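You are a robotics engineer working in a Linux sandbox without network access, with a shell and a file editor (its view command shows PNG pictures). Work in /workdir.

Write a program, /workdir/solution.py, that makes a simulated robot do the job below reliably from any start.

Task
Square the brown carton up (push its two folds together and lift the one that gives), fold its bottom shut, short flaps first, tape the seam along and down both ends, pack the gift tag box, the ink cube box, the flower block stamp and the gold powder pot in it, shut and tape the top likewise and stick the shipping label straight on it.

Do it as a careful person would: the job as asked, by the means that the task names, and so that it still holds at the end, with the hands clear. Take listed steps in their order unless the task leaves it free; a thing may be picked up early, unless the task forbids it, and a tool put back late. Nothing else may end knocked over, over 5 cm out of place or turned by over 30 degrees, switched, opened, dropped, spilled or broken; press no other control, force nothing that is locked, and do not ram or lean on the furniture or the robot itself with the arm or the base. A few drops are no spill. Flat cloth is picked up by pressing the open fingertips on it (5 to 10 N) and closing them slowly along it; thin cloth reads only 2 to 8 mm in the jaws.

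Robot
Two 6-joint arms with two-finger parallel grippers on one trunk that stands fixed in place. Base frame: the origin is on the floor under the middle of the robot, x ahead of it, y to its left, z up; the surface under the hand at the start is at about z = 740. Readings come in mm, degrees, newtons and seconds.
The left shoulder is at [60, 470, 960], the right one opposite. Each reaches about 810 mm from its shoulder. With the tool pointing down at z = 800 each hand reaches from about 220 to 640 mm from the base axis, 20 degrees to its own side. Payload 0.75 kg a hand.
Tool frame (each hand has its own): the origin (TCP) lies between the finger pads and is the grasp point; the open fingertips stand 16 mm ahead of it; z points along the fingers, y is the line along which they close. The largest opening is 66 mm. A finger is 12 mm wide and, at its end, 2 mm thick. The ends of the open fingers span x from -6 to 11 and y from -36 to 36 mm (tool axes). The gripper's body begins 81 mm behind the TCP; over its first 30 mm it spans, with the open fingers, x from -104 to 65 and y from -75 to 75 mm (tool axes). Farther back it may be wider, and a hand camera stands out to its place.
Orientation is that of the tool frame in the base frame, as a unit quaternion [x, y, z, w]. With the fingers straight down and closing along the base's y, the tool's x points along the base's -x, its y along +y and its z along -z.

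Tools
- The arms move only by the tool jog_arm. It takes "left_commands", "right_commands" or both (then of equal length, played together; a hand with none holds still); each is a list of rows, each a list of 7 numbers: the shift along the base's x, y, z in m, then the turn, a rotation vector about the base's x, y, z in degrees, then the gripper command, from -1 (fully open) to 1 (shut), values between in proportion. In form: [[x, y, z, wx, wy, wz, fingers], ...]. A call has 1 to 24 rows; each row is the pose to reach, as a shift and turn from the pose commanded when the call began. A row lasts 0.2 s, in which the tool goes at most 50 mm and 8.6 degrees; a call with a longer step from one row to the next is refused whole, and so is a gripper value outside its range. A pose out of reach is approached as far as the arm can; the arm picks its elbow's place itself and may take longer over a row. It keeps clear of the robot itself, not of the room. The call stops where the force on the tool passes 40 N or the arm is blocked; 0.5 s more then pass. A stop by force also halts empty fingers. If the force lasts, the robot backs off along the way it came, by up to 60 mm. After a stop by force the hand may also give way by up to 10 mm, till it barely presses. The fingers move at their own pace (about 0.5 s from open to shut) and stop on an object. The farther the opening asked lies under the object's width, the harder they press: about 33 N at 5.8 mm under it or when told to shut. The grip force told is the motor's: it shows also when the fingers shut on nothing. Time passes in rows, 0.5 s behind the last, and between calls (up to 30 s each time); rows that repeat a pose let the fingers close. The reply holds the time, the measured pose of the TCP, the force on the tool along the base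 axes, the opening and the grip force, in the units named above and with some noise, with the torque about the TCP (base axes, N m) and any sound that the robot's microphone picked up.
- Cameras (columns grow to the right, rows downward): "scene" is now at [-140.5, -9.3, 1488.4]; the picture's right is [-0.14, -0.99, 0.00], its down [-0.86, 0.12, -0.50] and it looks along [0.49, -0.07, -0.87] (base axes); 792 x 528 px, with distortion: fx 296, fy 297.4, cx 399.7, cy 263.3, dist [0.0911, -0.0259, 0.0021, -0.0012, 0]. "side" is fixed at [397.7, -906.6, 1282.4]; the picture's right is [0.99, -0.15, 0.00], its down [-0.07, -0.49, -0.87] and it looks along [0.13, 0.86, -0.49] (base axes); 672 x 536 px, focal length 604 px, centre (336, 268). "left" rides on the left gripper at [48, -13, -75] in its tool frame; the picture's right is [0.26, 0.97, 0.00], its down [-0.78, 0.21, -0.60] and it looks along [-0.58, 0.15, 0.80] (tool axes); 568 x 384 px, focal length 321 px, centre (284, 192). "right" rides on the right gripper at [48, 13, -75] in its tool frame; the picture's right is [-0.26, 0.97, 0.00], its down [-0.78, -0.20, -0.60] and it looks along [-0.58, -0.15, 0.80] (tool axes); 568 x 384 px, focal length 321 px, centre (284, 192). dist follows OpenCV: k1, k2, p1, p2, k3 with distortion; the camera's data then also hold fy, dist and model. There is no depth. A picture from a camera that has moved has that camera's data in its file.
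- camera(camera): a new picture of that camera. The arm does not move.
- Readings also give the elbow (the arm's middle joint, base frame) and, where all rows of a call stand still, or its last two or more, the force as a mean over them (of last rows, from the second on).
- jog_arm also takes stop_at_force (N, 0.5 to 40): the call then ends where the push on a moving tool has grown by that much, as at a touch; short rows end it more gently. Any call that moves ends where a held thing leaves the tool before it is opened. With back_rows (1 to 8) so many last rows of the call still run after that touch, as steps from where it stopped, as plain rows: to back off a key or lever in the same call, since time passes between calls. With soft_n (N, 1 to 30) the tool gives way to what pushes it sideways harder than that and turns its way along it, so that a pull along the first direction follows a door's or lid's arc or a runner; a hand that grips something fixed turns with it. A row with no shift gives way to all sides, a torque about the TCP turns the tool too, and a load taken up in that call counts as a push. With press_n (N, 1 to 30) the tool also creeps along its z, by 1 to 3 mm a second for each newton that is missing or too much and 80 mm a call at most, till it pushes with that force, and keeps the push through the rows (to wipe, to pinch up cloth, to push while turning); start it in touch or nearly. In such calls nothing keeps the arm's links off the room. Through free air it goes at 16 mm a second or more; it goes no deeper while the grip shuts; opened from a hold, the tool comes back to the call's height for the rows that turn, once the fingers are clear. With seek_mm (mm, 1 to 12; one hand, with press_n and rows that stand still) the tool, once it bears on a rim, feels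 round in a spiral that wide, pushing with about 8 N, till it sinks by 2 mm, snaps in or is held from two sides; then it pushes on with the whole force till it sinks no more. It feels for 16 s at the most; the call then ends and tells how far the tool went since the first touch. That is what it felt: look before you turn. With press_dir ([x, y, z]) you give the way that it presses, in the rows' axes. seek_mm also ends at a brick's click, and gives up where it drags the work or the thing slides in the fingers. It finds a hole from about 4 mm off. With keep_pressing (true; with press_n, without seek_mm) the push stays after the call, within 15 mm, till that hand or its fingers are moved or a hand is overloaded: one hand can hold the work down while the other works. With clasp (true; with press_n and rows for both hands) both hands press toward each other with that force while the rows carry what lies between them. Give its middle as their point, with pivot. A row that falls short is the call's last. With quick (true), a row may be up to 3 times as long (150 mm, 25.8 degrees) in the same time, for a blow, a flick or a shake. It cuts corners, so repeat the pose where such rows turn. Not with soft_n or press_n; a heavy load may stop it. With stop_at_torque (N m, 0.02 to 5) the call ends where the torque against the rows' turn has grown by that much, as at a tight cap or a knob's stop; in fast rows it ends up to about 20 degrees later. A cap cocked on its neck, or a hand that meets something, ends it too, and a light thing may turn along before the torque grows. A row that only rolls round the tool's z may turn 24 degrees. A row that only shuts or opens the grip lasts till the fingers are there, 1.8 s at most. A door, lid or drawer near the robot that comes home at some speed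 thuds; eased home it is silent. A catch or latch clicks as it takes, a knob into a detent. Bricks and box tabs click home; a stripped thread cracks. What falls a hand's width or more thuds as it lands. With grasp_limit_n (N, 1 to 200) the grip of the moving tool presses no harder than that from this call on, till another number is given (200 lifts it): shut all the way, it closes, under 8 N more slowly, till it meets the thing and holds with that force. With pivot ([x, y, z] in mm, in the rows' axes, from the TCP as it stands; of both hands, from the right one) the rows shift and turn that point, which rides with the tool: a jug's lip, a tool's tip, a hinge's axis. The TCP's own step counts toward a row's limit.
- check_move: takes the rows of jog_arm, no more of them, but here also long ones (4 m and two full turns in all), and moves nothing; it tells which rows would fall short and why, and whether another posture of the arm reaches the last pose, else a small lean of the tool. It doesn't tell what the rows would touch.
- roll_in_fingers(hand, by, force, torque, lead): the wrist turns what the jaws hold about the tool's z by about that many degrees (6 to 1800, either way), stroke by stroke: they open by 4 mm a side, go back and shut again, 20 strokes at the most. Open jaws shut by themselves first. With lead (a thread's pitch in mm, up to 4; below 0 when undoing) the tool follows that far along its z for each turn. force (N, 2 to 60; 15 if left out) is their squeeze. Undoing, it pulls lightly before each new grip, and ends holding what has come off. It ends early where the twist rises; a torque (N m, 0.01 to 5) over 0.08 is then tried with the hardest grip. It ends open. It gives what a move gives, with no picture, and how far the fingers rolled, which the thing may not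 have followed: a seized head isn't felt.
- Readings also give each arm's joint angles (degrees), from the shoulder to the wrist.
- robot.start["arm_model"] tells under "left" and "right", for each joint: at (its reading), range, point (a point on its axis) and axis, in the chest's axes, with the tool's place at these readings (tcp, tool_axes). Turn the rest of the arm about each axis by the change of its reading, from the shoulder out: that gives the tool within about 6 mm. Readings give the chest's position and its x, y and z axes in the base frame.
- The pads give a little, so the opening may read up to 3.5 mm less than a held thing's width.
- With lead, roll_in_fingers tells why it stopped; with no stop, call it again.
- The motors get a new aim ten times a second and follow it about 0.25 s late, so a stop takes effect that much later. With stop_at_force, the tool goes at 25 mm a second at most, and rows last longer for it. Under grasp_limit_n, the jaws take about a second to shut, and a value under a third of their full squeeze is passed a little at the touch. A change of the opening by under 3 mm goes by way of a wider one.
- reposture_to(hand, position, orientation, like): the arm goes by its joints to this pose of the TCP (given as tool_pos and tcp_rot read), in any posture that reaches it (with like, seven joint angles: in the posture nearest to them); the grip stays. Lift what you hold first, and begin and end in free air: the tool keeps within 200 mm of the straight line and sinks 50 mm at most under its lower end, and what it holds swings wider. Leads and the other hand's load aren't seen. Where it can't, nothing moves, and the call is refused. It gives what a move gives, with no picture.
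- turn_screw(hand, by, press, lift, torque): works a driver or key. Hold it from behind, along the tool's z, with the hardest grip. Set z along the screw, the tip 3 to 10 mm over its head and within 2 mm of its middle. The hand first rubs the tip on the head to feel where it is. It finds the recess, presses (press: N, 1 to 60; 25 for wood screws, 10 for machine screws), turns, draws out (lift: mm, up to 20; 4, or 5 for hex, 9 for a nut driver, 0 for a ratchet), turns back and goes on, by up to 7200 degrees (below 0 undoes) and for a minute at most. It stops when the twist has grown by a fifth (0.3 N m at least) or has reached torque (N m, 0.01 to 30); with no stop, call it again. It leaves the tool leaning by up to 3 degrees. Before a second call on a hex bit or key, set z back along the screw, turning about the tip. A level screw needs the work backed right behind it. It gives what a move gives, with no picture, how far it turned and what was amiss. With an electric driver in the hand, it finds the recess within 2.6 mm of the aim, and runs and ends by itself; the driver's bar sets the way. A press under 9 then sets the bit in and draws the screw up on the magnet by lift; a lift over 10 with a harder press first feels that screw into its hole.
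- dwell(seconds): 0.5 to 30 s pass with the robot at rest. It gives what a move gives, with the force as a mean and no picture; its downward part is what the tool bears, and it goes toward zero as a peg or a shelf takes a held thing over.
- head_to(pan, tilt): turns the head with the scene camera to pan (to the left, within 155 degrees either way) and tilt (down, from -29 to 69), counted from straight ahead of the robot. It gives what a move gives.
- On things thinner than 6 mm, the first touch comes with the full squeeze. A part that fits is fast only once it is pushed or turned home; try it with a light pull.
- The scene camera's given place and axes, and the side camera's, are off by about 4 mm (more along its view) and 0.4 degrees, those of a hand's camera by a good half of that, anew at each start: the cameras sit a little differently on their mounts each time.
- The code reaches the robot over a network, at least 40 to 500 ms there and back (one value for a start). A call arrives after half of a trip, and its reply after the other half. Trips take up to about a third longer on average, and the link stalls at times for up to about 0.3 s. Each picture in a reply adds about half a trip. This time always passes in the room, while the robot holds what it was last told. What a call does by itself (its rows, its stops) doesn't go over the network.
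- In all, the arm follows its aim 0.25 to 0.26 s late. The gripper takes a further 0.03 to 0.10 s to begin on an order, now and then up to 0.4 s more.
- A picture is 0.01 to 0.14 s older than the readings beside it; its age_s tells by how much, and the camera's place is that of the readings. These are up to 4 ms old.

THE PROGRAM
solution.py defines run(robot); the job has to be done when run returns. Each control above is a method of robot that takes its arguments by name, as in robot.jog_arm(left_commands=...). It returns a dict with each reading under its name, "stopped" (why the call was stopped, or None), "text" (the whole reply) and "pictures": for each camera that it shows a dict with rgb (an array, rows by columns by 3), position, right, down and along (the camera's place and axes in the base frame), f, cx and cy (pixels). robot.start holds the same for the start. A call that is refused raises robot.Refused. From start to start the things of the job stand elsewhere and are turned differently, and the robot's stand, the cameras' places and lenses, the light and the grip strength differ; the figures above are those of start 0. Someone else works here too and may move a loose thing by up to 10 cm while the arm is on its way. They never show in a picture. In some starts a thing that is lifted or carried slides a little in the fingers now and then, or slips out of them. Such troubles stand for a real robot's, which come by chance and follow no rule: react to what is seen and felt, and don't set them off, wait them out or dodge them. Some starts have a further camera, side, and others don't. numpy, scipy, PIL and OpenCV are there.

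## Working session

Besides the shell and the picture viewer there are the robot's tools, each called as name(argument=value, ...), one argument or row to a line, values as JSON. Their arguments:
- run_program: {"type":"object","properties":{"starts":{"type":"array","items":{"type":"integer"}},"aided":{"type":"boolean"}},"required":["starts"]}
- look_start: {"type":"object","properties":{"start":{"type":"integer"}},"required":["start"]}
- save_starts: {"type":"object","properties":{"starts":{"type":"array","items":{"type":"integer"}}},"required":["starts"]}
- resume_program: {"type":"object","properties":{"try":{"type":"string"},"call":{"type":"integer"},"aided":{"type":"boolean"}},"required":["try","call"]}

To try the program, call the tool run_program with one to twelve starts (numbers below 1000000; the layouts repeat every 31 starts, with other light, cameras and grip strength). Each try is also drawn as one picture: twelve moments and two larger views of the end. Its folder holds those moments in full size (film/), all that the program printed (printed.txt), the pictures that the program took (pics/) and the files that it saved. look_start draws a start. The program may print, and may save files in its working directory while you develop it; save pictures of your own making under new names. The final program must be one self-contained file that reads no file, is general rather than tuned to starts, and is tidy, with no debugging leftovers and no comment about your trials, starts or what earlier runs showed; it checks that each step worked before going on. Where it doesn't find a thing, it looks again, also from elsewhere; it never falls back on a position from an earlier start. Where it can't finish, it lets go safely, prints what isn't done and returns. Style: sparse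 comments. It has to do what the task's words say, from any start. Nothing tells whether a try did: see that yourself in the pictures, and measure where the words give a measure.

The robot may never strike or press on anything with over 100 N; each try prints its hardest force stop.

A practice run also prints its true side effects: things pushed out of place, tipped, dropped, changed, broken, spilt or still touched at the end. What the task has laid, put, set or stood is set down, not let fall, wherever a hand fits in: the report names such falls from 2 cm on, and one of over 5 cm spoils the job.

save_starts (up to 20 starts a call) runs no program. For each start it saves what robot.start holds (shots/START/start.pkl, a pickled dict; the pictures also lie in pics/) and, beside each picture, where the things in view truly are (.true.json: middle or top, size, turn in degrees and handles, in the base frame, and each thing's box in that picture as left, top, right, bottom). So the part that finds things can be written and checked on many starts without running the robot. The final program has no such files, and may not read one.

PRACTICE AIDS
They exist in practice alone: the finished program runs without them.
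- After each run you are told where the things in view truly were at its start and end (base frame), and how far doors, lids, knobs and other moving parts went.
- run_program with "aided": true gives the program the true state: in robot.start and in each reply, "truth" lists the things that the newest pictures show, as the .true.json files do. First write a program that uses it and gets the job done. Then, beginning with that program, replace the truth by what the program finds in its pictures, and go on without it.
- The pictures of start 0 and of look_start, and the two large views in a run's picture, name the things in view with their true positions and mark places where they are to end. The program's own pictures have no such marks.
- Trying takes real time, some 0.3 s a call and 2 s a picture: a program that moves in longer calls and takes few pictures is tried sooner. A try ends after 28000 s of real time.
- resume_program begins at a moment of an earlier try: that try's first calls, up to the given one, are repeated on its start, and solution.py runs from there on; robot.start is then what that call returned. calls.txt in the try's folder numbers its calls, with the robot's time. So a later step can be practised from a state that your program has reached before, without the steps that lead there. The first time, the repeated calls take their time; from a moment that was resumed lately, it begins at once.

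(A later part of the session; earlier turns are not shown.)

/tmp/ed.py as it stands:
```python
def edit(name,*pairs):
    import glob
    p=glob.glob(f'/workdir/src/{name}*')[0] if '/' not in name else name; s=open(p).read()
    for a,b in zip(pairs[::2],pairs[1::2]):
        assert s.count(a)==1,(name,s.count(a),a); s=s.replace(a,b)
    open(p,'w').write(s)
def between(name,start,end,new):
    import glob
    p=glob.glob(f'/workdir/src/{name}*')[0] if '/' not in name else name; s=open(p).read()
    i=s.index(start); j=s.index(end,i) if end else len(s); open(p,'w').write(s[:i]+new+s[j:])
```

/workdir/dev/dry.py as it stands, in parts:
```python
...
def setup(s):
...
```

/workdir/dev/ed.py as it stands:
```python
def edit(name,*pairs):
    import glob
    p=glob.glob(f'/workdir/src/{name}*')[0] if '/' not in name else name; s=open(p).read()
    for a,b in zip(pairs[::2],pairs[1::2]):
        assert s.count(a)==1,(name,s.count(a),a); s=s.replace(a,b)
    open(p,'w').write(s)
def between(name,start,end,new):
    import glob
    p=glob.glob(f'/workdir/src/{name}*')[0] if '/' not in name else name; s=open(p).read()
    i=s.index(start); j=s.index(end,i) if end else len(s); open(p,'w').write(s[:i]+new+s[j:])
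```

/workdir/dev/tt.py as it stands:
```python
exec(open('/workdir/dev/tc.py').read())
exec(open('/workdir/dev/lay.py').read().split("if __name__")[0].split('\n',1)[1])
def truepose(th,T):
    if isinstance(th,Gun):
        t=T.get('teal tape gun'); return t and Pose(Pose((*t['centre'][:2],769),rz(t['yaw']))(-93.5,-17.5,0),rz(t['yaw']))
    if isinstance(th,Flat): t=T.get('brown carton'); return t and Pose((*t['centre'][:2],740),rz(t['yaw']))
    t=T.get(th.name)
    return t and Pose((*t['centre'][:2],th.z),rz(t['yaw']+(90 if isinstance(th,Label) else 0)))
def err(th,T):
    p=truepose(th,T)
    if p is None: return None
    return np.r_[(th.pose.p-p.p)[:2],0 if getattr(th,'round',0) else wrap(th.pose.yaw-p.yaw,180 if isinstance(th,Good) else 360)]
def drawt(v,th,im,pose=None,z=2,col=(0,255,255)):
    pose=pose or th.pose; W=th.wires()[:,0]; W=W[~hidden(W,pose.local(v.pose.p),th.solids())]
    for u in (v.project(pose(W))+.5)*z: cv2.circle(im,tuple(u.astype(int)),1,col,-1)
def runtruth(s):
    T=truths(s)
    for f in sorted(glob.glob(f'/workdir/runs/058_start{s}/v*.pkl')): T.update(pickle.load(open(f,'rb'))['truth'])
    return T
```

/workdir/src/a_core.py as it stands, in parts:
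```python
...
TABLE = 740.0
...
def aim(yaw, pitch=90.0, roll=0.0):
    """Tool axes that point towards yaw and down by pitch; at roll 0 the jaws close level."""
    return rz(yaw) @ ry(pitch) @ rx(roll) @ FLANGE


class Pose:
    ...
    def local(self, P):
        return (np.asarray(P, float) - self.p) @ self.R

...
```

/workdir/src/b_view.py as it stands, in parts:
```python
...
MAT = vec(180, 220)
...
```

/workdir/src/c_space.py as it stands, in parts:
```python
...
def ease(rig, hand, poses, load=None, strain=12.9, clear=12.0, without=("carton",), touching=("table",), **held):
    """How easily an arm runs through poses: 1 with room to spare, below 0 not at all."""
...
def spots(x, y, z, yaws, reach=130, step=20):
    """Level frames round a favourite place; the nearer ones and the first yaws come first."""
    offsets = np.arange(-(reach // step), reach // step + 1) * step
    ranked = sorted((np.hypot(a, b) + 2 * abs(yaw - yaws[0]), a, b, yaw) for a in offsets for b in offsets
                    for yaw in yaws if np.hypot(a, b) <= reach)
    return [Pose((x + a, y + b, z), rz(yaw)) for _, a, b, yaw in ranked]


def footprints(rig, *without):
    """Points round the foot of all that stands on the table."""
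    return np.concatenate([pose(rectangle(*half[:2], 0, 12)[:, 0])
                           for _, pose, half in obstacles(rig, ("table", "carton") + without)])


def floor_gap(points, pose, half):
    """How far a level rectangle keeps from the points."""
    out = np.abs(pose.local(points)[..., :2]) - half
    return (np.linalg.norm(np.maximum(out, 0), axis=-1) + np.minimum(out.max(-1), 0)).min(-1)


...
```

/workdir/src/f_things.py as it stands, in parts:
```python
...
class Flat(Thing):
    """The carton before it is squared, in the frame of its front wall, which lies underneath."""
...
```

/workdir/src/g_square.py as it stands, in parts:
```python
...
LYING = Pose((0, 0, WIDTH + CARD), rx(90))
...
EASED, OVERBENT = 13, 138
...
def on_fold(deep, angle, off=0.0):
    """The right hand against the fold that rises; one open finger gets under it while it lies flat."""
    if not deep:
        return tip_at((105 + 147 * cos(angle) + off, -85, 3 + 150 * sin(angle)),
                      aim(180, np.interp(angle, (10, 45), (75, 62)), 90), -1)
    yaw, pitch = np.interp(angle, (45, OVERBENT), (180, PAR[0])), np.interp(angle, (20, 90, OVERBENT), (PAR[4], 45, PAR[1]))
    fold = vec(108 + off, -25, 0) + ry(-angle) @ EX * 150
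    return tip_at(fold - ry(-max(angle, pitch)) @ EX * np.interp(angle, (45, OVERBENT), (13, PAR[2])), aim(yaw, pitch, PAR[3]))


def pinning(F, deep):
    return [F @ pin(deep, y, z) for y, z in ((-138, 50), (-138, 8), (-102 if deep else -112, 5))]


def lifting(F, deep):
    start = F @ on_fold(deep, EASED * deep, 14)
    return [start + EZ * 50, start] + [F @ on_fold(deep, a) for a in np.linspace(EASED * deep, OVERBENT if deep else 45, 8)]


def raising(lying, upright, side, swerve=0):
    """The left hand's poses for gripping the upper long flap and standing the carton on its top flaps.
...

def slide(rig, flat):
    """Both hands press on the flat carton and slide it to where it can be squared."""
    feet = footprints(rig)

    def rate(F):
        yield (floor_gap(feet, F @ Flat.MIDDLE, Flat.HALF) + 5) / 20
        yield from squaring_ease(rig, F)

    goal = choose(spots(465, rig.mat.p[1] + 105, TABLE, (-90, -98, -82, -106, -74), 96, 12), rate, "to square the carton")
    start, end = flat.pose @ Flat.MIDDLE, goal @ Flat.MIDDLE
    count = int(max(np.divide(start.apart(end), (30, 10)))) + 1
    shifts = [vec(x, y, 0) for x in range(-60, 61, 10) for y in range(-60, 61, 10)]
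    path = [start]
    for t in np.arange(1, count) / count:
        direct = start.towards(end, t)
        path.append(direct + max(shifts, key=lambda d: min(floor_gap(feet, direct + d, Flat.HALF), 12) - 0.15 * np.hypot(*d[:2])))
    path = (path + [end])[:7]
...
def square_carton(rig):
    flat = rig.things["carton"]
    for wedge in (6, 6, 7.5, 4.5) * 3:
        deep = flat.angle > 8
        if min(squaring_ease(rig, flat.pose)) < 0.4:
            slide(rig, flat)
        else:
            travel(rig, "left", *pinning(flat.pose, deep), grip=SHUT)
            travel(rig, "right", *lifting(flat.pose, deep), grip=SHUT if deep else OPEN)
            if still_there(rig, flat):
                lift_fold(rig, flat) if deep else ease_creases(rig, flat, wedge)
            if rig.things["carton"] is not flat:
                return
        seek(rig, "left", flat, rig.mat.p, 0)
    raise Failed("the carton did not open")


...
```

```bash
cd /workdir; cat build.py dev/full.py dev/dry.py logs.sh; ls dev; ls runs | tail -8
```

```text
import sys,glob,json,os
# build.py final | exp [run ckpt]   env: LAST, SIDE
src=''.join(open(f).read() for f in sorted(glob.glob('/workdir/src/*.py')))
if sys.argv[1]=='final': out=src.rstrip()+'\n'
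else:
    res=None
    if len(sys.argv)>2:
        d=glob.glob(f'/workdir/runs/{sys.argv[2]}*')[0]; res=open(f'{d}/ck_{sys.argv[3]}.json').read(); j=json.loads(res)
        print('try',d.split('/')[-1],'call',j['calls'],'t',j['t'],[l.strip() for l in open(d+'/calls.txt') if l.split()[0]==str(j['calls'])])
    exp=open(f'/workdir/dev/{sys.argv[1]}.py').read()
    if sys.argv[1]!='full': exp=open('/workdir/dev/full.py').read()+exp
    exp=exp.replace('%FIRST%','0').replace('%LAST%',os.environ.get('LAST','99')).replace('%SIDE%',os.environ.get('SIDE','1'))
    out=src+f'RESUME={res!r}\n'+open('/workdir/dev/devtools.py').read()+exp
    out+='''
_run=run
def run(robot):
    try: _run(robot)
    except Exception as e:
        log('CRASH',repr(e),[f'{f.name}:{f.lineno}' for f in traceback.extract_tb(e.__traceback__)][1:])
'''
compile(out,'s','exec'); open('/workdir/solution.py','w').write(out)
FIRST,LAST=%FIRST%,%LAST%
def state(rig):
    """belief against truth"""
    box=rig.things.get('carton'); T=DEV.truth
    if isinstance(box,Flat):
        t=T.get('brown carton'); th=[T[n]['now'] for n in ('left wall','right wall') if n in T]
        return f"flat {box.pose.p[:2]} y{box.pose.yaw:.0f} a{box.angle:.0f} true {t and (t['centre'],t['yaw'])} {th}"
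    if box is None: return ''
    out=f"box {box.pose.p[:2].round()} y{box.pose.yaw:.0f} {[int(box.flaps[n,1]) for n in (LEFT,RIGHT,FRONT,BACK)]}"
    if sum('flap' in k or 'wall' in k for k in T)>=3:
        B=truebox(); M=B.R.T@box.pose.R; flip=np.round(M)
        if abs(abs(np.linalg.det(flip))-1)<.1:
            fl=[]
            for n in (LEFT,RIGHT,FRONT,BACK):
                m=flip@vec(*n,1); k=f"{NAMES.get((round(m[0]),round(m[1])))} {'bottom' if m[2]>0 else 'top'} flap"; fl.append(int(T[k]['now']) if k in T else '?')
            th=[T[n]['now'] for n in ('left wall','right wall') if n in T]
            out+=f" err {box.pose.p-B.p} {turn_of(box.pose.R@(B.R@flip).T).round()} true {fl} th{round(th[0]) if th else '?'}"
        else: out+=f' LOST {B.p} {turn_of(B.R)}'
    return out
def caller():
    f=sys._getframe(2); return f'{f.f_code.co_name}:{f.f_lineno}'
import sys
_track=track; _fit=Carton.fit
def _dfit(self,*a):
    r=_fit(self,*a); DEV.q=f'q{r[1]:.2f} n{r[2]:.0f}'; return r
Carton.fit=_dfit
def track(rig,*a,**k):
    before=rig.things['carton'].pose
    try: return _track(rig,*a,**k)
    finally:
        T=DEV.truth
        if SIDEPICS: side(rig); DEV.truth={**DEV.truth,**T}
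        log(caller(),DEV.q,f"d{before.apart(rig.things['carton'].pose)[0]:.0f}",state(rig)); mark(rig)
def mark(rig):
    json.dump({'calls':DEV.calls,'t':DEV.t,'state':enc({'rig':rig,'next':DEV.step})},open(f'ck_t{DEV.calls}.json','w'))
def peek(rig,*a):
    side(rig); T=DEV.truth; rig.look('scene'); DEV.truth={**T,**DEV.truth}; log(*a,state(rig),er(rig,'left'),er(rig,'right'))
DEV.step=0
_ffind=Flat.find
def _dffind(self,views,*a):
    ok=_ffind(self,views,*a); 
    if DEV.rig.things.get('carton') is self:
        T=DEV.truth
        if SIDEPICS: side(DEV.rig); DEV.truth={**DEV.truth,**T}
        log(caller(),ok,self.fits,state(DEV.rig))
    return ok
Flat.find=_dffind
_tfind=Thing.find
def _dtfind(self,views,*a):
    before=self.pose; ok=_tfind(self,views,*a); t=DEV.truth.get({'tape gun':'teal tape gun'}.get(self.name,self.name))
    if before is not None or not ok:
        log(caller(),self.name,ok,self.pose and (self.pose(93.5,17.5,0) if isinstance(self,Gun) else self.pose.p)[:2],self.pose and round(self.pose.yaw),before and f'd{before.apart(self.pose)[0]:.0f}','true',t and (t['centre'],t['yaw']))
    return ok
Thing.find=_dtfind
_choose=choose
def choose(options,rate,purpose):
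    c=_choose(options,rate,purpose); r=min(rate(c))
    if r<0.8: log('choose',purpose,round(r,1))
    return c
SIDEPICS=%SIDE%
def run(robot):
    S=restore(robot); rig=DEV.rig=S['rig'] if S else Rig(robot); first=S['next'] if S else 0
    for i in range(first,min(LAST+1,len(STEPS))):
        name,step=STEPS[i]; DEV.step=i
        try: step(rig)
        except Failed as e:
            log('FAILED',name,e,[f'{f.name}:{f.lineno}' for f in traceback.extract_tb(e.__traceback__)][1:],er(rig,'left'),er(rig,'right')); side(rig); rig.look('scene'); log(state(rig)); return
        log('DONE',i,name,'real',round(time.time()-_T0)); json.dump({'calls':DEV.calls,'t':DEV.t,'state':enc({'rig':rig,'next':i+1})},open(f'ck_{i}.json','w'))
# dry.py [-v] starts... : perfect robot and perception on the true layouts
import sys,os,re
exec(open('/workdir/dev/tt.py').read())
V='-v' in sys.argv; starts=[int(a) for a in sys.argv[1:] if a.isdigit()] or range(31)
def where():
    f=sys._getframe(2)
    while f:
        if f.f_code.co_filename=='lib' and f.f_code.co_name not in ('move','go','jaws','settle','travel','play','park','roll','press','close_in'): return f'{f.f_code.co_name}:{f.f_lineno}'
        f=f.f_back
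def put(a,q,grip): a.goal=q; a.grip=grip; a.q_read=q-a.offset-FLEX*weight_torque(a.hand,q,a.load); a.read=forward(a.hand,a.q_read); a.width=33*(1-grip)
NOTE=[]; CNT=[0,0]
def play(self,tracks,hold,**o):
    w=where(); worst={}; lim={h:(99,99,0,0) for h in tracks}; n=len(next(iter(tracks.values()))); CNT[0]+=(n+hold+23)//24; CNT[1]+=n+hold
    for i in range(n):
        for h in tracks:
            q=tracks[h][i][0]; lim[h]=(min(lim[h][0],room(q)),min(lim[h][1],abs(q[4])),max(lim[h][2],np.abs(q-self[h].goal).max()),max(lim[h][3],abs(weight_torque(h,q,self[h].load)[1]))); put(self[h],q,tracks[h][i][1]); self[h].push=tracks[h][i][2]
        if i%2 and i<n-1: continue
        for h in tracks:
            s=Space(self,h,touching=('carton','table','board')+tuple(PLACES)+(('tape gun',) if 'gun' in w else ('shipping label',) if 'label' in w else ()),width=self[h].width)
            for nm,g in zip(s.names+('arm',),s.gaps(self[h].goal)): worst[h[0],nm]=min(worst.get((h[0],nm),999),g)
    bad=[f'{h}:{nm} {g:.0f}' for (h,nm),g in worst.items() if g<(8 if V else 0)]+[f'{h[0]}:room {l[0]:.0f} q4 {l[1]:.0f} step {l[2]:.0f} T {l[3]:.1f}' for h,l in lim.items() if l[0]<2 or l[2]>30 or l[3]>13]
    if not V: bad=[b for b in bad if 'carton' not in b and not ('arm' in b and 'label' in w)]
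    if bad: NOTE.append(f'{w} '+', '.join(bad))
Rig.play=play; Rig.call=lambda self,name,**k: {'stopped':None}; Rig.look=lambda s,n: CNT.__setitem__(0,CNT[0]+1)
Thing.find0=Thing.find; Flat.find0=Flat.find; Thing.find=Flat.find=lambda *a,**k: True
def track(rig,*a,**k): CNT[0]+=1; return rig.things['carton']
_req=require
def require(ok,text):
    if 'gripped' not in text and 'DRY' not in text: _req(ok,text)
_choose=choose
def choose(options,rate,purpose):
    t=time.time(); c=_choose(options,rate,purpose); r=list(rate(c)); i=[k for k,o in enumerate(options) if o is c][0]; t=time.time()-t
    if V or min(r)<0.6 or t>8: NOTE.append(f'{purpose} #{i} {np.round(np.minimum(r,1),1).tolist()} {t:.0f}s')
    return c
_route=Space.route
def route(self,a,b,m=25.):
    t=time.time()
    try: r=_route(self,a,b,m)
    except Failed:
        for q in (a,b): g=self.gaps(q); NOTE.append(str((q.round(),[( (self.names+('arm',))[i],round(g[i])) for i in np.argsort(g)[:3]])))
        raise
    if time.time()-t>2: NOTE.append(f'{where()} route {time.time()-t:.0f}s {len(r)}')
    return r
Space.route=route
def why(rig,hand,poses,load=None,without=('carton',),touching=('table',),**held):
    for q in postures(hand,poses[0]):
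        track,least=follow(hand,q,poses); sp=Space(rig,hand,without,touching,False,**held); g=np.array([sp.gaps(q) for q in track]).min(0); T=np.array(track)
        print('   ',hand,'least',round(least),'n',len(track),'minq4',np.abs(T[:,4]).min().round(),'gap',g.min().round(),sp.names[g.argmin()],'torque',round(max(abs(weight_torque(hand,q,load)[1]) for q in track),1),T[0].round(),T[-1].round())
def setup(s):
    st_=pickle.load(open(f'/workdir/shots/{s}/start.pkl','rb')); v=View(st_['pictures']['scene']); T=runtruth(s)
    class R: start=st_; Refused=KeyError
    rig=Rig(R); rig.mat=find_mat(v)
    for h in HANDS: put(rig[h],inverse(h,rest_pose(h)),OPEN)
    rig.things={"table": [block(rig.mat, (-MAT[0] - 35, -1200, -140), (900, 1200, 0))], "room": furniture(rig, v)}
    goods=the_goods()
    for th in [Flat(rig.mat), Gun(), Label()] + goods:
        th.pose=truepose(th,T)
        if th.pose is None and not th.find0([v],rig.mat(20,370 if th in goods else -370,0),360):
            assert isinstance(th,Gun),th.name; th.pose=Pose(rig.mat(-113,-272,29),rz(0)); print('fake gun')
        rig.things[th.name]=th
    rig.things["board"] = [block(Pose(good.pose.p, goods[0].pose.R), (-72, -42, -8), (72, 42, 0)) for good in goods]
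    return rig
Carton.fit=lambda self,*a: (self,1,200)
for s in starts:
    t=time.time(); NOTE.clear(); CNT[:]=0,0; rig=setup(s); F=rig.things['carton'].pose
    for name,step in STEPS[1:int(os.environ.get('N',99))]:
        try: step(rig)
        except Failed as e: NOTE.append(f'FAILED {name}: {e} '+str([f'{f.name}:{f.lineno}' for f in traceback.extract_tb(e.__traceback__)][1:4])); break
    print(s,'mat',rig.mat.p[:2],'F',F.p[:2],round(F.yaw),CNT,f'{time.time()-t:.0f}s'); print(''.join(f'    {n}\n' for n in dict.fromkeys(re.sub(r' \d+s$','',n) for n in NOTE)),end='',flush=True)
#!/bin/bash
# logs.sh run [tail]
for D in /workdir/runs/$1*; do echo "== ${D##*/}"; tail -${2:-99} $D/log.txt | cut -c1-${W:-230}; tail -3 $D/printed.txt 2>/dev/null; done
cal1.pkl
cal2.pkl
devtools.py
dry.py
ed.py
fits.json
full.py
g1.py
geo.py
kin.py
lay.py
lib0.py
lib1.py
matfit.py
off.py
off2.py
old
ov.py
recal.py
tc.py
tt.py
x1.py
060_start1
060_start12
060_start26
060_start3
060_start5
060_start6
061_start1
062_start1
```

```bash
cd /workdir; cat > dev/par.py <<'E'
import sys
sys.argv=['x']; src=open('/workdir/dev/dry.py').read().split('for s in starts:')[0]; exec(src)
import itertools
rigs={s:setup(s) for s in (27,6)}
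for s,rig in rigs.items():
    feet=footprints(rig); cand=[]
    for F in spots(485, rig.mat.p[1] + 95, TABLE, (-90, -98, -82, -106), 96, 16):
        r=[(floor_gap(feet, F @ Flat.MIDDLE, Flat.HALF) + 5) / 20,(rig.mat.local(F(28, -140, 0))[0] + MAT[0] + 30) / 15]
        if min(r)<0.4: continue
        r+=[ease(rig,'left',pinning(F,True),clear=8)]
        if min(r)<0.4: continue
        r+=[ease(rig,'left',pinning(F,False),clear=8),ease(rig,'right',lifting(F,False),clear=12,width=66),max(ease(rig, "left", raising(F @ LYING, F @ LYING, side)[:3]) for side in (1, -1))]
        if min(r)>=0.4: cand.append((min(r),F))
    print(s,len(cand),[(F.p[:2].round(),round(F.yaw),round(r,1)) for r,F in cand[:4]],flush=True)
    cand=sorted(cand,key=lambda c:c[1].p[1])[:14]
    res=[]
    for PAR in itertools.product((140,150,160),(25,33,42),(35,50,65),(90,),(66,)):
        globals()['PAR']=PAR
        b=max((min(r,ease(rig,'right',lifting(F,True),clear=12,width=0)),tuple(F.p[:2].round()),round(F.yaw)) for r,F in cand)
        res.append((round(b[0],2),PAR,b[1:]))
    for r in sorted(res,reverse=True)[:8]: print(r)
E
time python3 dev/par.py 2>&1 | sed 's/np.float64//g'
```

```text
27 50 [(array([485., 215.]), -90, (0.7)), (array([485., 199.]), -90, (0.4)), (array([485., 215.]), -98, (0.7)), (array([485., 215.]), -82, (0.5))]
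((0.39), (150, 33, 65, 90, 66), (((485.0), (215.0)), -90))
((0.37), (160, 33, 65, 90, 66), (((485.0), (215.0)), -98))
((0.35), (140, 33, 65, 90, 66), (((485.0), (215.0)), -90))
((0.3), (160, 25, 65, 90, 66), (((485.0), (215.0)), -90))
((0.24), (150, 33, 50, 90, 66), (((485.0), (215.0)), -90))
((0.21), (150, 25, 35, 90, 66), (((485.0), (215.0)), -90))
((0.2), (160, 33, 50, 90, 66), (((485.0), (215.0)), -98))
((0.2), (160, 25, 50, 90, 66), (((485.0), (215.0)), -90))
6 69 [(array([485., 207.]), -90, (0.5)), (array([485., 191.]), -90, (0.7)), (array([485., 207.]), -98, (0.7)), (array([485., 223.]), -90, (0.8))]
((0.67), (160, 33, 65, 90, 66), (((485.0), (191.0)), -98))
((0.67), (160, 33, 50, 90, 66), (((485.0), (191.0)), -98))
((0.67), (150, 33, 50, 90, 66), (((485.0), (191.0)), -98))
((0.67), (140, 33, 65, 90, 66), (((485.0), (191.0)), -98))
((0.63), (150, 42, 65, 90, 66), (((485.0), (191.0)), -98))
((0.62), (160, 42, 65, 90, 66), (((485.0), (191.0)), -98))
((0.57), (160, 33, 35, 90, 66), (((485.0), (191.0)), -98))
((0.56), (150, 33, 35, 90, 66), (((485.0), (191.0)), -98))
real	0m14.905s
user	0m13.407s
sys	0m0.202s
```

```bash
cd /workdir; ./logs.sh 06[12] 30; cat dev/x1.py | head -60
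```

```text
== 061_start1
[40 66s] still_there:1571 True [77, 15, 77] flat [495.4  76.2] y-84 a2 true ([486.0, 75.0, 742.0], -84.0) [2.0, 2.0]
[53 93s] <genexpr>:1411 True [32, -2, 32] flat [493.6  74.6] y-86 a18 true ([493.0, 75.0, 742.0], -85.0) [13.8, 13.8]
[60 109s] still_there:1571 True [54, -31, 55] flat [496.8  75.4] y-85 a14 true ([493.0, 75.0, 742.0], -85.0) [13.8]
[73 158s] lock:2352 q0.50 n220 d18 box [504.  91.] y-83 [0, 0, 0, 0] err [3.8 8.6 0.4] [2. 0. 1.] true [0, -1, 0, 0] th95
[76 161s] held box [504.  91.] y-83 [0, 0, 0, 0] err [  6.  -11.7   5.9] [ 7. -0.  1.] true [2, -1, 0, 0] th110 le[ 3.  -3.1  0.6] F[-1  2  4] re[-8.2  6.9  0.3] F[-9 -4 13]
[79 164s] -25 box [504.  91.] y-83 [0, 0, 0, 0] err [  5.9 -11.6   6.3] [ 7. -0.  0.] true [1, -1, 0, 0] th110 le[ 1.5  0.1 -1.6] F[-5  2  5] re[-8.2  7.1  0.1] F[-7 -4 11]
[82 166s] 15 box [504.  91.] y-83 [0, 0, 0, 0] err [8.2 9.3 8.6] [11.  0. -6.] true [5, -1, 0, -1] th127 le[-0.7  2.1 -2.6] F[-4  5  4] re[ -4.6  -0.1 -13.1] F[-1 -2  7]
[85 169s] 45 box [504.  91.] y-83 [0, 0, 0, 0] err [ 5.8 17.3 -2.2] [ 6.  0. -5.] true [4, -1, 0, -1] th135 le[ 0.2  6.  -6.7] F[-6  8  2] re[ -2.5  -2.9 -14.9] F[-2 -5  8]
[88 171s] 70 box [504.  91.] y-83 [0, 0, 0, 0] err [-2.6 20.9 -4.2] [ 2.  0. -6.] true [8, -1, 0, -4] th135 le[  0.4  10.5 -12.3] F[-7 13  3] re[  5.4 -10.4 -15.1] F[ 3 -7  9]
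[91 173s] 90 box [504.  91.] y-83 [0, 0, 0, 0] err [-14.1  27.9  -3.8] [ 2.  0. -2.] true [17, -1, 0, -11] th135 le[  0.9  11.5 -10.2] F[-11  17   2] re[ 11.1 -15.6 -15. ] F[ 5 -9 10]
[94 176s] 108 box [504.  91.] y-83 [0, 0, 0, 0] err [-25.7  33.3  -2.5] [2. 0. 3.] true [27, -1, 0, -20] th135 le[ 4.2 11.7 -7.7] F[-10  17   4] re[ 14.2 -18.5 -15.5] F[  7 -10   9]
[97 178s] 118 box [504.  91.] y-83 [0, 0, 0, 0] err [-30.5  35.3  -1.5] [3. 0. 5.] true [29, -1, 0, -21] th135 le[ 3.9 12.1 -7.7] F[-8 17  5] re[ 14.8 -19.2 -15.7] F[ 6 -9  8]
[97 178s] FAILED square the carton end ['square_carton:1640', 'lock:2356'] le[ 3.9 12.1 -7.7] F[-8 17  5] re[ 14.8 -19.2 -15.7] F[ 6 -9  8]
[99 178s] box [504.  91.] y-83 [0, 0, 0, 0] err [-30.5  35.3  -1.5] [3. 0. 5.] true [29, -1, 0, -21] th135
== 062_start1
[40 66s] still_there:1559 True [76, 13, 77] flat [496.3  76.2] y-85 a2 true ([486.0, 75.0, 742.0], -84.0) [2.0, 2.0]
[53 92s] <genexpr>:1413 True [33, 2, 34] flat [496.1  74. ] y-86 a18 true ([496.0, 75.0, 742.0], -85.0) [13.6, 13.6]
[59 102s] still_there:1559 True [53, -38, 53] flat [499.1  75.2] y-85 a14 true ([496.0, 75.0, 742.0], -85.0) [13.6]
[67 136s]   text: stops so far: 1, the hardest at 40 N
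[67 136s]   text: stopped in row 5 (left hand): the force on the tool passed its limit at 40 N (the readings are from after the stop); the commanded pose is now the measured one
[67 136s] FAILED square the carton a move was stopped: stopped in row 5 (left hand): the force on the tool passed its limit at 40 N (the readings are from after the stop); the commanded pose is now the measured one ['square_carton
[69 136s] flat [499.1  75.2] y-85 a14 true ([506.0, 79.0, 742.0], -83.0) [111.3, 111.3]
def lock(rig,F):
    box = rig.things["carton"] = Carton(F @ LYING)
    travel(rig, "left", *locking(F), margin=15)
    F = track(rig).pose @ LYING.inv()
    hold_square(rig, F); peek(rig,'held')
    for a in LOCK_ANGLES:
        rig.go("left", F @ on_lock(a), speed=10); peek(rig,a)
    raise Failed('end')
```

```bash
cd /workdir/dev; python3 - <<'E'
from ed import *
edit('g_','''np.interp(angle, (45, OVERBENT), (180, PAR[0])), np.interp(angle, (20, 90, OVERBENT), (PAR[4], 45, PAR[1]))''','''np.interp(angle, (45, OVERBENT), (180, 152)), np.interp(angle, (20, 90, OVERBENT), (66, 45, 33))''',
'''(13, PAR[2])), aim(yaw, pitch, PAR[3]))''','''(13, 62)), aim(yaw, pitch, 90))''',
'spots(465, rig.mat.p[1] + 105','spots(485, rig.mat.p[1] + 100',
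'''    flat = rig.things["carton"]
    for wedge''','''    flat, enough = rig.things["carton"], 0.45
    for wedge''',
'''< 0.4:
            slide(rig, flat)
''','''< enough:
            slide(rig, flat)
            enough *= 0.6
''')
E
cd ..; N=4 python3 dev/dry.py 1 3 5 6 12 21 26 27 2>&1 | sed 's/np.float64//g'; LAST=3 python3 build.py full 060_start1 0
```

```text
1 mat [496. -28.] F [486.  75.] -84 [88, 694] 4s
    lift_fold:1579 r:tape gun -1
3 mat [408.  16.] F [453.  85.] -179 [102, 845] 7s
    ease_creases:1561 r:tape gun -2
5 mat [400.  64.] F [414. 180.] -122 [88, 706] 12s
6 mat [452. 112.] F [440. 225.] -90 [88, 731] 6s
12 mat [396.  16.] F [353. 133.] -103 [90, 732] 6s
21 mat [448. 112.] F [400. 215.] -108 [88, 741] 6s
26 mat [400. -24.] F [312.5  56.9] -16 [100, 820] 3s
27 mat [512. 120.] F [447. 225.] -81 [91, 756] 5s
    to square the carton #25 [0.5, 1.0, 0.7, 0.5, 1.0, 1.0, 1.0]
try 060_start1 call 34 t 55.8 ['34 56.0 s camera']
```

resume_program(
  try="060_start1",
  call=34,
  aided=true,
)

```text
start 1: the program ran to its end; ended at 660 s after 161 calls; force stops 0; side effects: wc tray was pushed out of place; picture: runs/063_start1/film.png
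truly, at the start (base frame, mm): brown carton middle [486.0, 75.0, 742.0], turned -84.0 degrees; gift tag box middle [414.0, 386.0, 763.0], turned 177.0 degrees; brown carton inside top [446.0, 71.0, 818.0], turned -84.0 degrees; ink cube box middle [417.0, 456.0, 761.0], turned 177.0 degrees; flower block stamp middle [410.0, 312.0, 761.0], turned 177.0 degrees; gold powder pot middle [407.0, 240.0, 768.0], turned 177.0 degrees; shipping label middle [450.0, -440.0, 815.0], turned -112.0 degrees; brown carton back bottom flap middle [417.0, -82.0, 751.0], turned to 0.0 degrees (shut 90.0, open 0.0); brown carton right bottom flap middle [424.0, -112.0, 744.0], turned to -0.0 degrees (shut 90.0, open 0.0); brown carton front bottom flap middle [402.0, 67.0, 742.0], turned to 0.0 degrees (shut 90.0, open 0.0); brown carton left bottom flap middle [403.0, 97.0, 748.0], turned to 0.0 degrees (shut 90.0, open 0.0); brown carton back wall middle [500.0, -74.0, 751.0], turned to 178.0 degrees (shut 90.0, open 0.0); brown carton right wall middle [503.0, -104.0, 744.0], turned to 2.0 degrees (shut 90.0, open 0.0); brown carton left wall middle [483.0, 105.0, 748.0], turned to 2.0 degrees (shut 90.0, open 0.0); brown carton back top flap middle [584.0, -66.0, 751.0], turned to 0.0 degrees (shut 90.0, open 0.0); order board middle [412.0, 348.0, 744.0], turned 177.0 degrees
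truly, at the end (base frame, mm): brown carton middle [483.0, 218.0, 742.0], turned -64.0 degrees; gift tag box middle [371.0, 488.0, 763.0], turned 176.0 degrees; brown carton inside top [447.0, 201.0, 818.0], turned -64.0 degrees; ink cube box middle [375.0, 558.0, 761.0], turned 176.0 degrees; flower block stamp middle [364.0, 419.0, 761.0], turned 176.0 degrees; gold powder pot middle [362.0, 362.0, 768.0], turned 174.0 degrees; shipping label middle [450.0, -440.0, 815.0], turned -112.0 degrees; order board middle [364.0, 458.0, 744.0], turned 176.0 degrees; label feeder middle [474.0, -449.0, 777.0], turned -112.0 degrees; brown carton left wall middle [464.0, 258.0, 787.0], turned to 33.6 degrees (shut 90.0, open 0.0); brown carton left bottom flap middle [392.0, 223.0, 786.0], turned to 0.7 degrees (shut 90.0, open 0.0); brown carton left top flap middle [536.0, 292.0, 787.0], turned to 0.3 degrees (shut 90.0, open 0.0); teal tape gun middle [479.0, -267.0, 769.0], turned -8.0 degrees
truly, parts that move: brown carton back bottom flap turns from 90 (shut) to 0 (open) degrees: 0 at the start, -0.9 to 1.3 on the way, 0.8 at the end; brown carton right bottom flap turns from 90 (shut) to 0 (open) degrees: -0 at the start, -0.7 to 2.4 on the way, 0.2 at the end; brown carton front bottom flap turns from 90 (shut) to 0 (open) degrees: 0 at the start, -0.1 to 1.5 on the way, 0.2 at the end; brown carton left bottom flap turns from 90 (shut) to 0 (open) degrees: 0 at the start, 0 to 1 on the way, 0.7 at the end; brown carton back wall turns from 90 (shut) to 0 (open) degrees: 178 at the start, 45 to 178 on the way, 157.9 at the end; brown carton right wall turns from 90 (shut) to 0 (open) degrees: 2 at the start, 2 to 135 on the way, 22.1 at the end; brown carton left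 wall turns from 90 (shut) to 0 (open) degrees: 2 at the start, 2 to 135 on the way, 33.6 at the end; brown carton back top flap turns from 90 (shut) to 0 (open) degrees: 0 at the start, 0 to 1.5 on the way, 0.9 at the end
```

```bash
cd /workdir; ./logs.sh 063 40; ls runs/063_start1 runs/063_start1/pics | head -80
```

```text
== 063_start1
[40 66s] still_there:1553 True [56, -1, 58] flat [490.4  75.2] y-84 a2 true ([486.0, 75.0, 742.0], -84.0) [2.0, 2.0]
[47 84s] <genexpr>:1413 True [49, 28, 49] flat [490.6  75.6] y-90 a2 true ([482.0, 76.0, 742.0], -90.0) []
[53 96s] still_there:1553 True [77, 11, 78] flat [493.1  76.6] y-90 a2 true ([482.0, 76.0, 742.0], -90.0) [2.0, 2.0]
[66 122s] <genexpr>:1413 True [32, 13, 30] flat [499.6  74. ] y-93 a14 true ([491.0, 74.0, 742.0], -92.0) [13.4, 13.4]
[72 134s] still_there:1553 True [51, -16, 52] flat [502.3  73.9] y-92 a13 true ([491.0, 74.0, 742.0], -92.0) [13.4]
[86 183s] <genexpr>:1413 False [-9, -2, 14] flat [502.3  73.9] y-92 a13 true ([511.0, 87.0, 742.0], -89.0) [78.7, 78.7]
[90 197s] <genexpr>:1413 True [-13, 26, 5] flat [574.6 -74. ] y94 a49 true ([520.0, 81.0, 742.0], -86.0) [77.3, 77.3]
[97 219s] still_there:1553 True [-29, -17, 87] flat [511.5 100.5] y-65 a22 true ([508.0, 101.0, 742.0], -65.0) [21.8, 21.8]
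[101 252s] <genexpr>:1413 True [56, -8, 56] flat [517.  100.5] y-57 a34 true ([512.0, 100.0, 742.0], -57.0) []
[107 269s] still_there:1553 True [36, -25, 40] flat [506.2 138.3] y-57 a26 true ([502.0, 138.0, 742.0], -57.0) [25.9, 25.9]
[111 301s] <genexpr>:1413 True [44, -21, 11] flat [510.6 141.8] y-59 a34 true ([506.0, 140.0, 742.0], -59.0) []
[117 319s] still_there:1553 True [29, -32, 30] flat [506. 176.] y-60 a28 true ([503.0, 176.0, 742.0], -61.0) [27.3, 27.3]
[122 350s] <genexpr>:1413 True [44, -9, 4] flat [508.5 181.5] y-61 a32 true ([505.0, 178.0, 742.0], -62.0) [33.6]
[123 362s] choose to slide the carton 0.5
[128 368s] still_there:1553 False [25, -24, 25] flat [508.5 181.5] y-61 a32 true ([490.0, 209.0, 742.0], -61.0) [28.2, 28.2]
[133 399s] <genexpr>:1413 True [43, -22, 11] flat [493.7 215.2] y-60 a31 true ([490.0, 210.0, 742.0], -61.0) [33.6]
[134 410s] choose to slide the carton 0.3
[140 417s] still_there:1553 False [25, -7, 21] flat [493.7 215.2] y-60 a31 true ([486.0, 212.0, 744.0], -60.0) [22.2, 22.2]
[145 449s] <genexpr>:1413 True [42, -18, -4] flat [493.3 216.3] y-62 a32 true ([490.0, 212.0, 742.0], -62.0) [33.6]
[146 461s] choose to slide the carton 0.3
[152 468s] still_there:1553 False [28, -10, 28] flat [493.3 216.3] y-62 a32 true ([486.0, 215.0, 744.0], -62.0) [22.8, 22.8]
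[157 500s] <genexpr>:1413 True [45, -19, -2] flat [491.  218.2] y-62 a32 true ([488.0, 214.0, 742.0], -62.0) [33.6]
[158 512s] choose to slide the carton 0.3
[164 519s] still_there:1553 False [21, -6, 21] flat [491.  218.2] y-62 a32 true ([483.0, 217.0, 743.0], -62.0) [22.3, 22.3]
[169 551s] <genexpr>:1413 True [41, -24, -3] flat [490.3 219.6] y-62 a32 true ([486.0, 217.0, 742.0], -63.0) [33.6]
[170 563s] choose to slide the carton 0.4
[176 570s] still_there:1553 False [23, -8, 23] flat [490.3 219.6] y-62 a32 true ([482.0, 218.0, 743.0], -62.0) [23.1, 23.1]
[181 602s] <genexpr>:1413 True [42, -19, 4] flat [490.3 222.1] y-64 a32 true ([486.0, 219.0, 742.0], -64.0) [33.6]
[182 614s] choose to slide the carton 0.4
[188 621s] still_there:1553 False [22, -3, 19] flat [490.3 222.1] y-64 a32 true ([482.0, 219.0, 742.0], -64.0) [22.7, 22.7]
[193 652s] <genexpr>:1413 True [39, -16, 6] flat [486.6 222.3] y-64 a32 true ([483.0, 218.0, 742.0], -64.0) [33.6]
[193 652s] FAILED square the carton the carton did not open ['square_carton:1612'] le[-0.9  0.7  0.2] F[5 0 1] re[-2.   1.4  0.3] F[8 0 3]
[195 652s] flat [486.6 222.3] y-64 a32 true ([483.0, 218.0, 742.0], -64.0) [33.6]
runs/063_start1:
calls.txt
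film
film.png
log.txt
pics
printed.txt
solution.py
v037_scene.jpg
v037_scene.pkl
v038_left.jpg
v038_left.pkl
v039_right.jpg
v039_right.pkl
v040_side.jpg
v046_scene.jpg
v046_scene.pkl
v047_side.jpg
v050_scene.jpg
v050_scene.pkl
v051_left.jpg
v051_left.pkl
v052_right.jpg
v052_right.pkl
v053_side.jpg
v065_scene.jpg
v065_scene.pkl
v066_side.jpg
v069_scene.jpg
v069_scene.pkl
v070_left.jpg
v070_left.pkl
v071_right.jpg
v071_right.pkl
v072_side.jpg
v084_scene.jpg
v084_scene.pkl
v085_scene.jpg
v085_scene.pkl
v086_side.jpg
v089_left.jpg
v089_left.pkl
v090_side.jpg
v094_scene.jpg
v094_scene.pkl
v095_left.jpg
v095_left.pkl
v096_right.jpg
v096_right.pkl
v097_side.jpg
v100_scene.jpg
v100_scene.pkl
v101_side.jpg
v104_scene.jpg
v104_scene.pkl
v105_left.jpg
v105_left.pkl
v106_right.jpg
v106_right.pkl
v107_side.jpg
v110_scene.jpg
v110_scene.pkl
v111_side.jpg
v114_scene.jpg
v114_scene.pkl
v115_left.jpg
v115_left.pkl
v116_right.jpg
v116_right.pkl
v117_side.jpg
v121_scene.jpg
v121_scene.pkl
v122_side.jpg
v125_scene.jpg
v125_scene.pkl
v126_left.jpg
v126_left.pkl
v127_right.jpg
v127_right.pkl
v128_side.jpg
```

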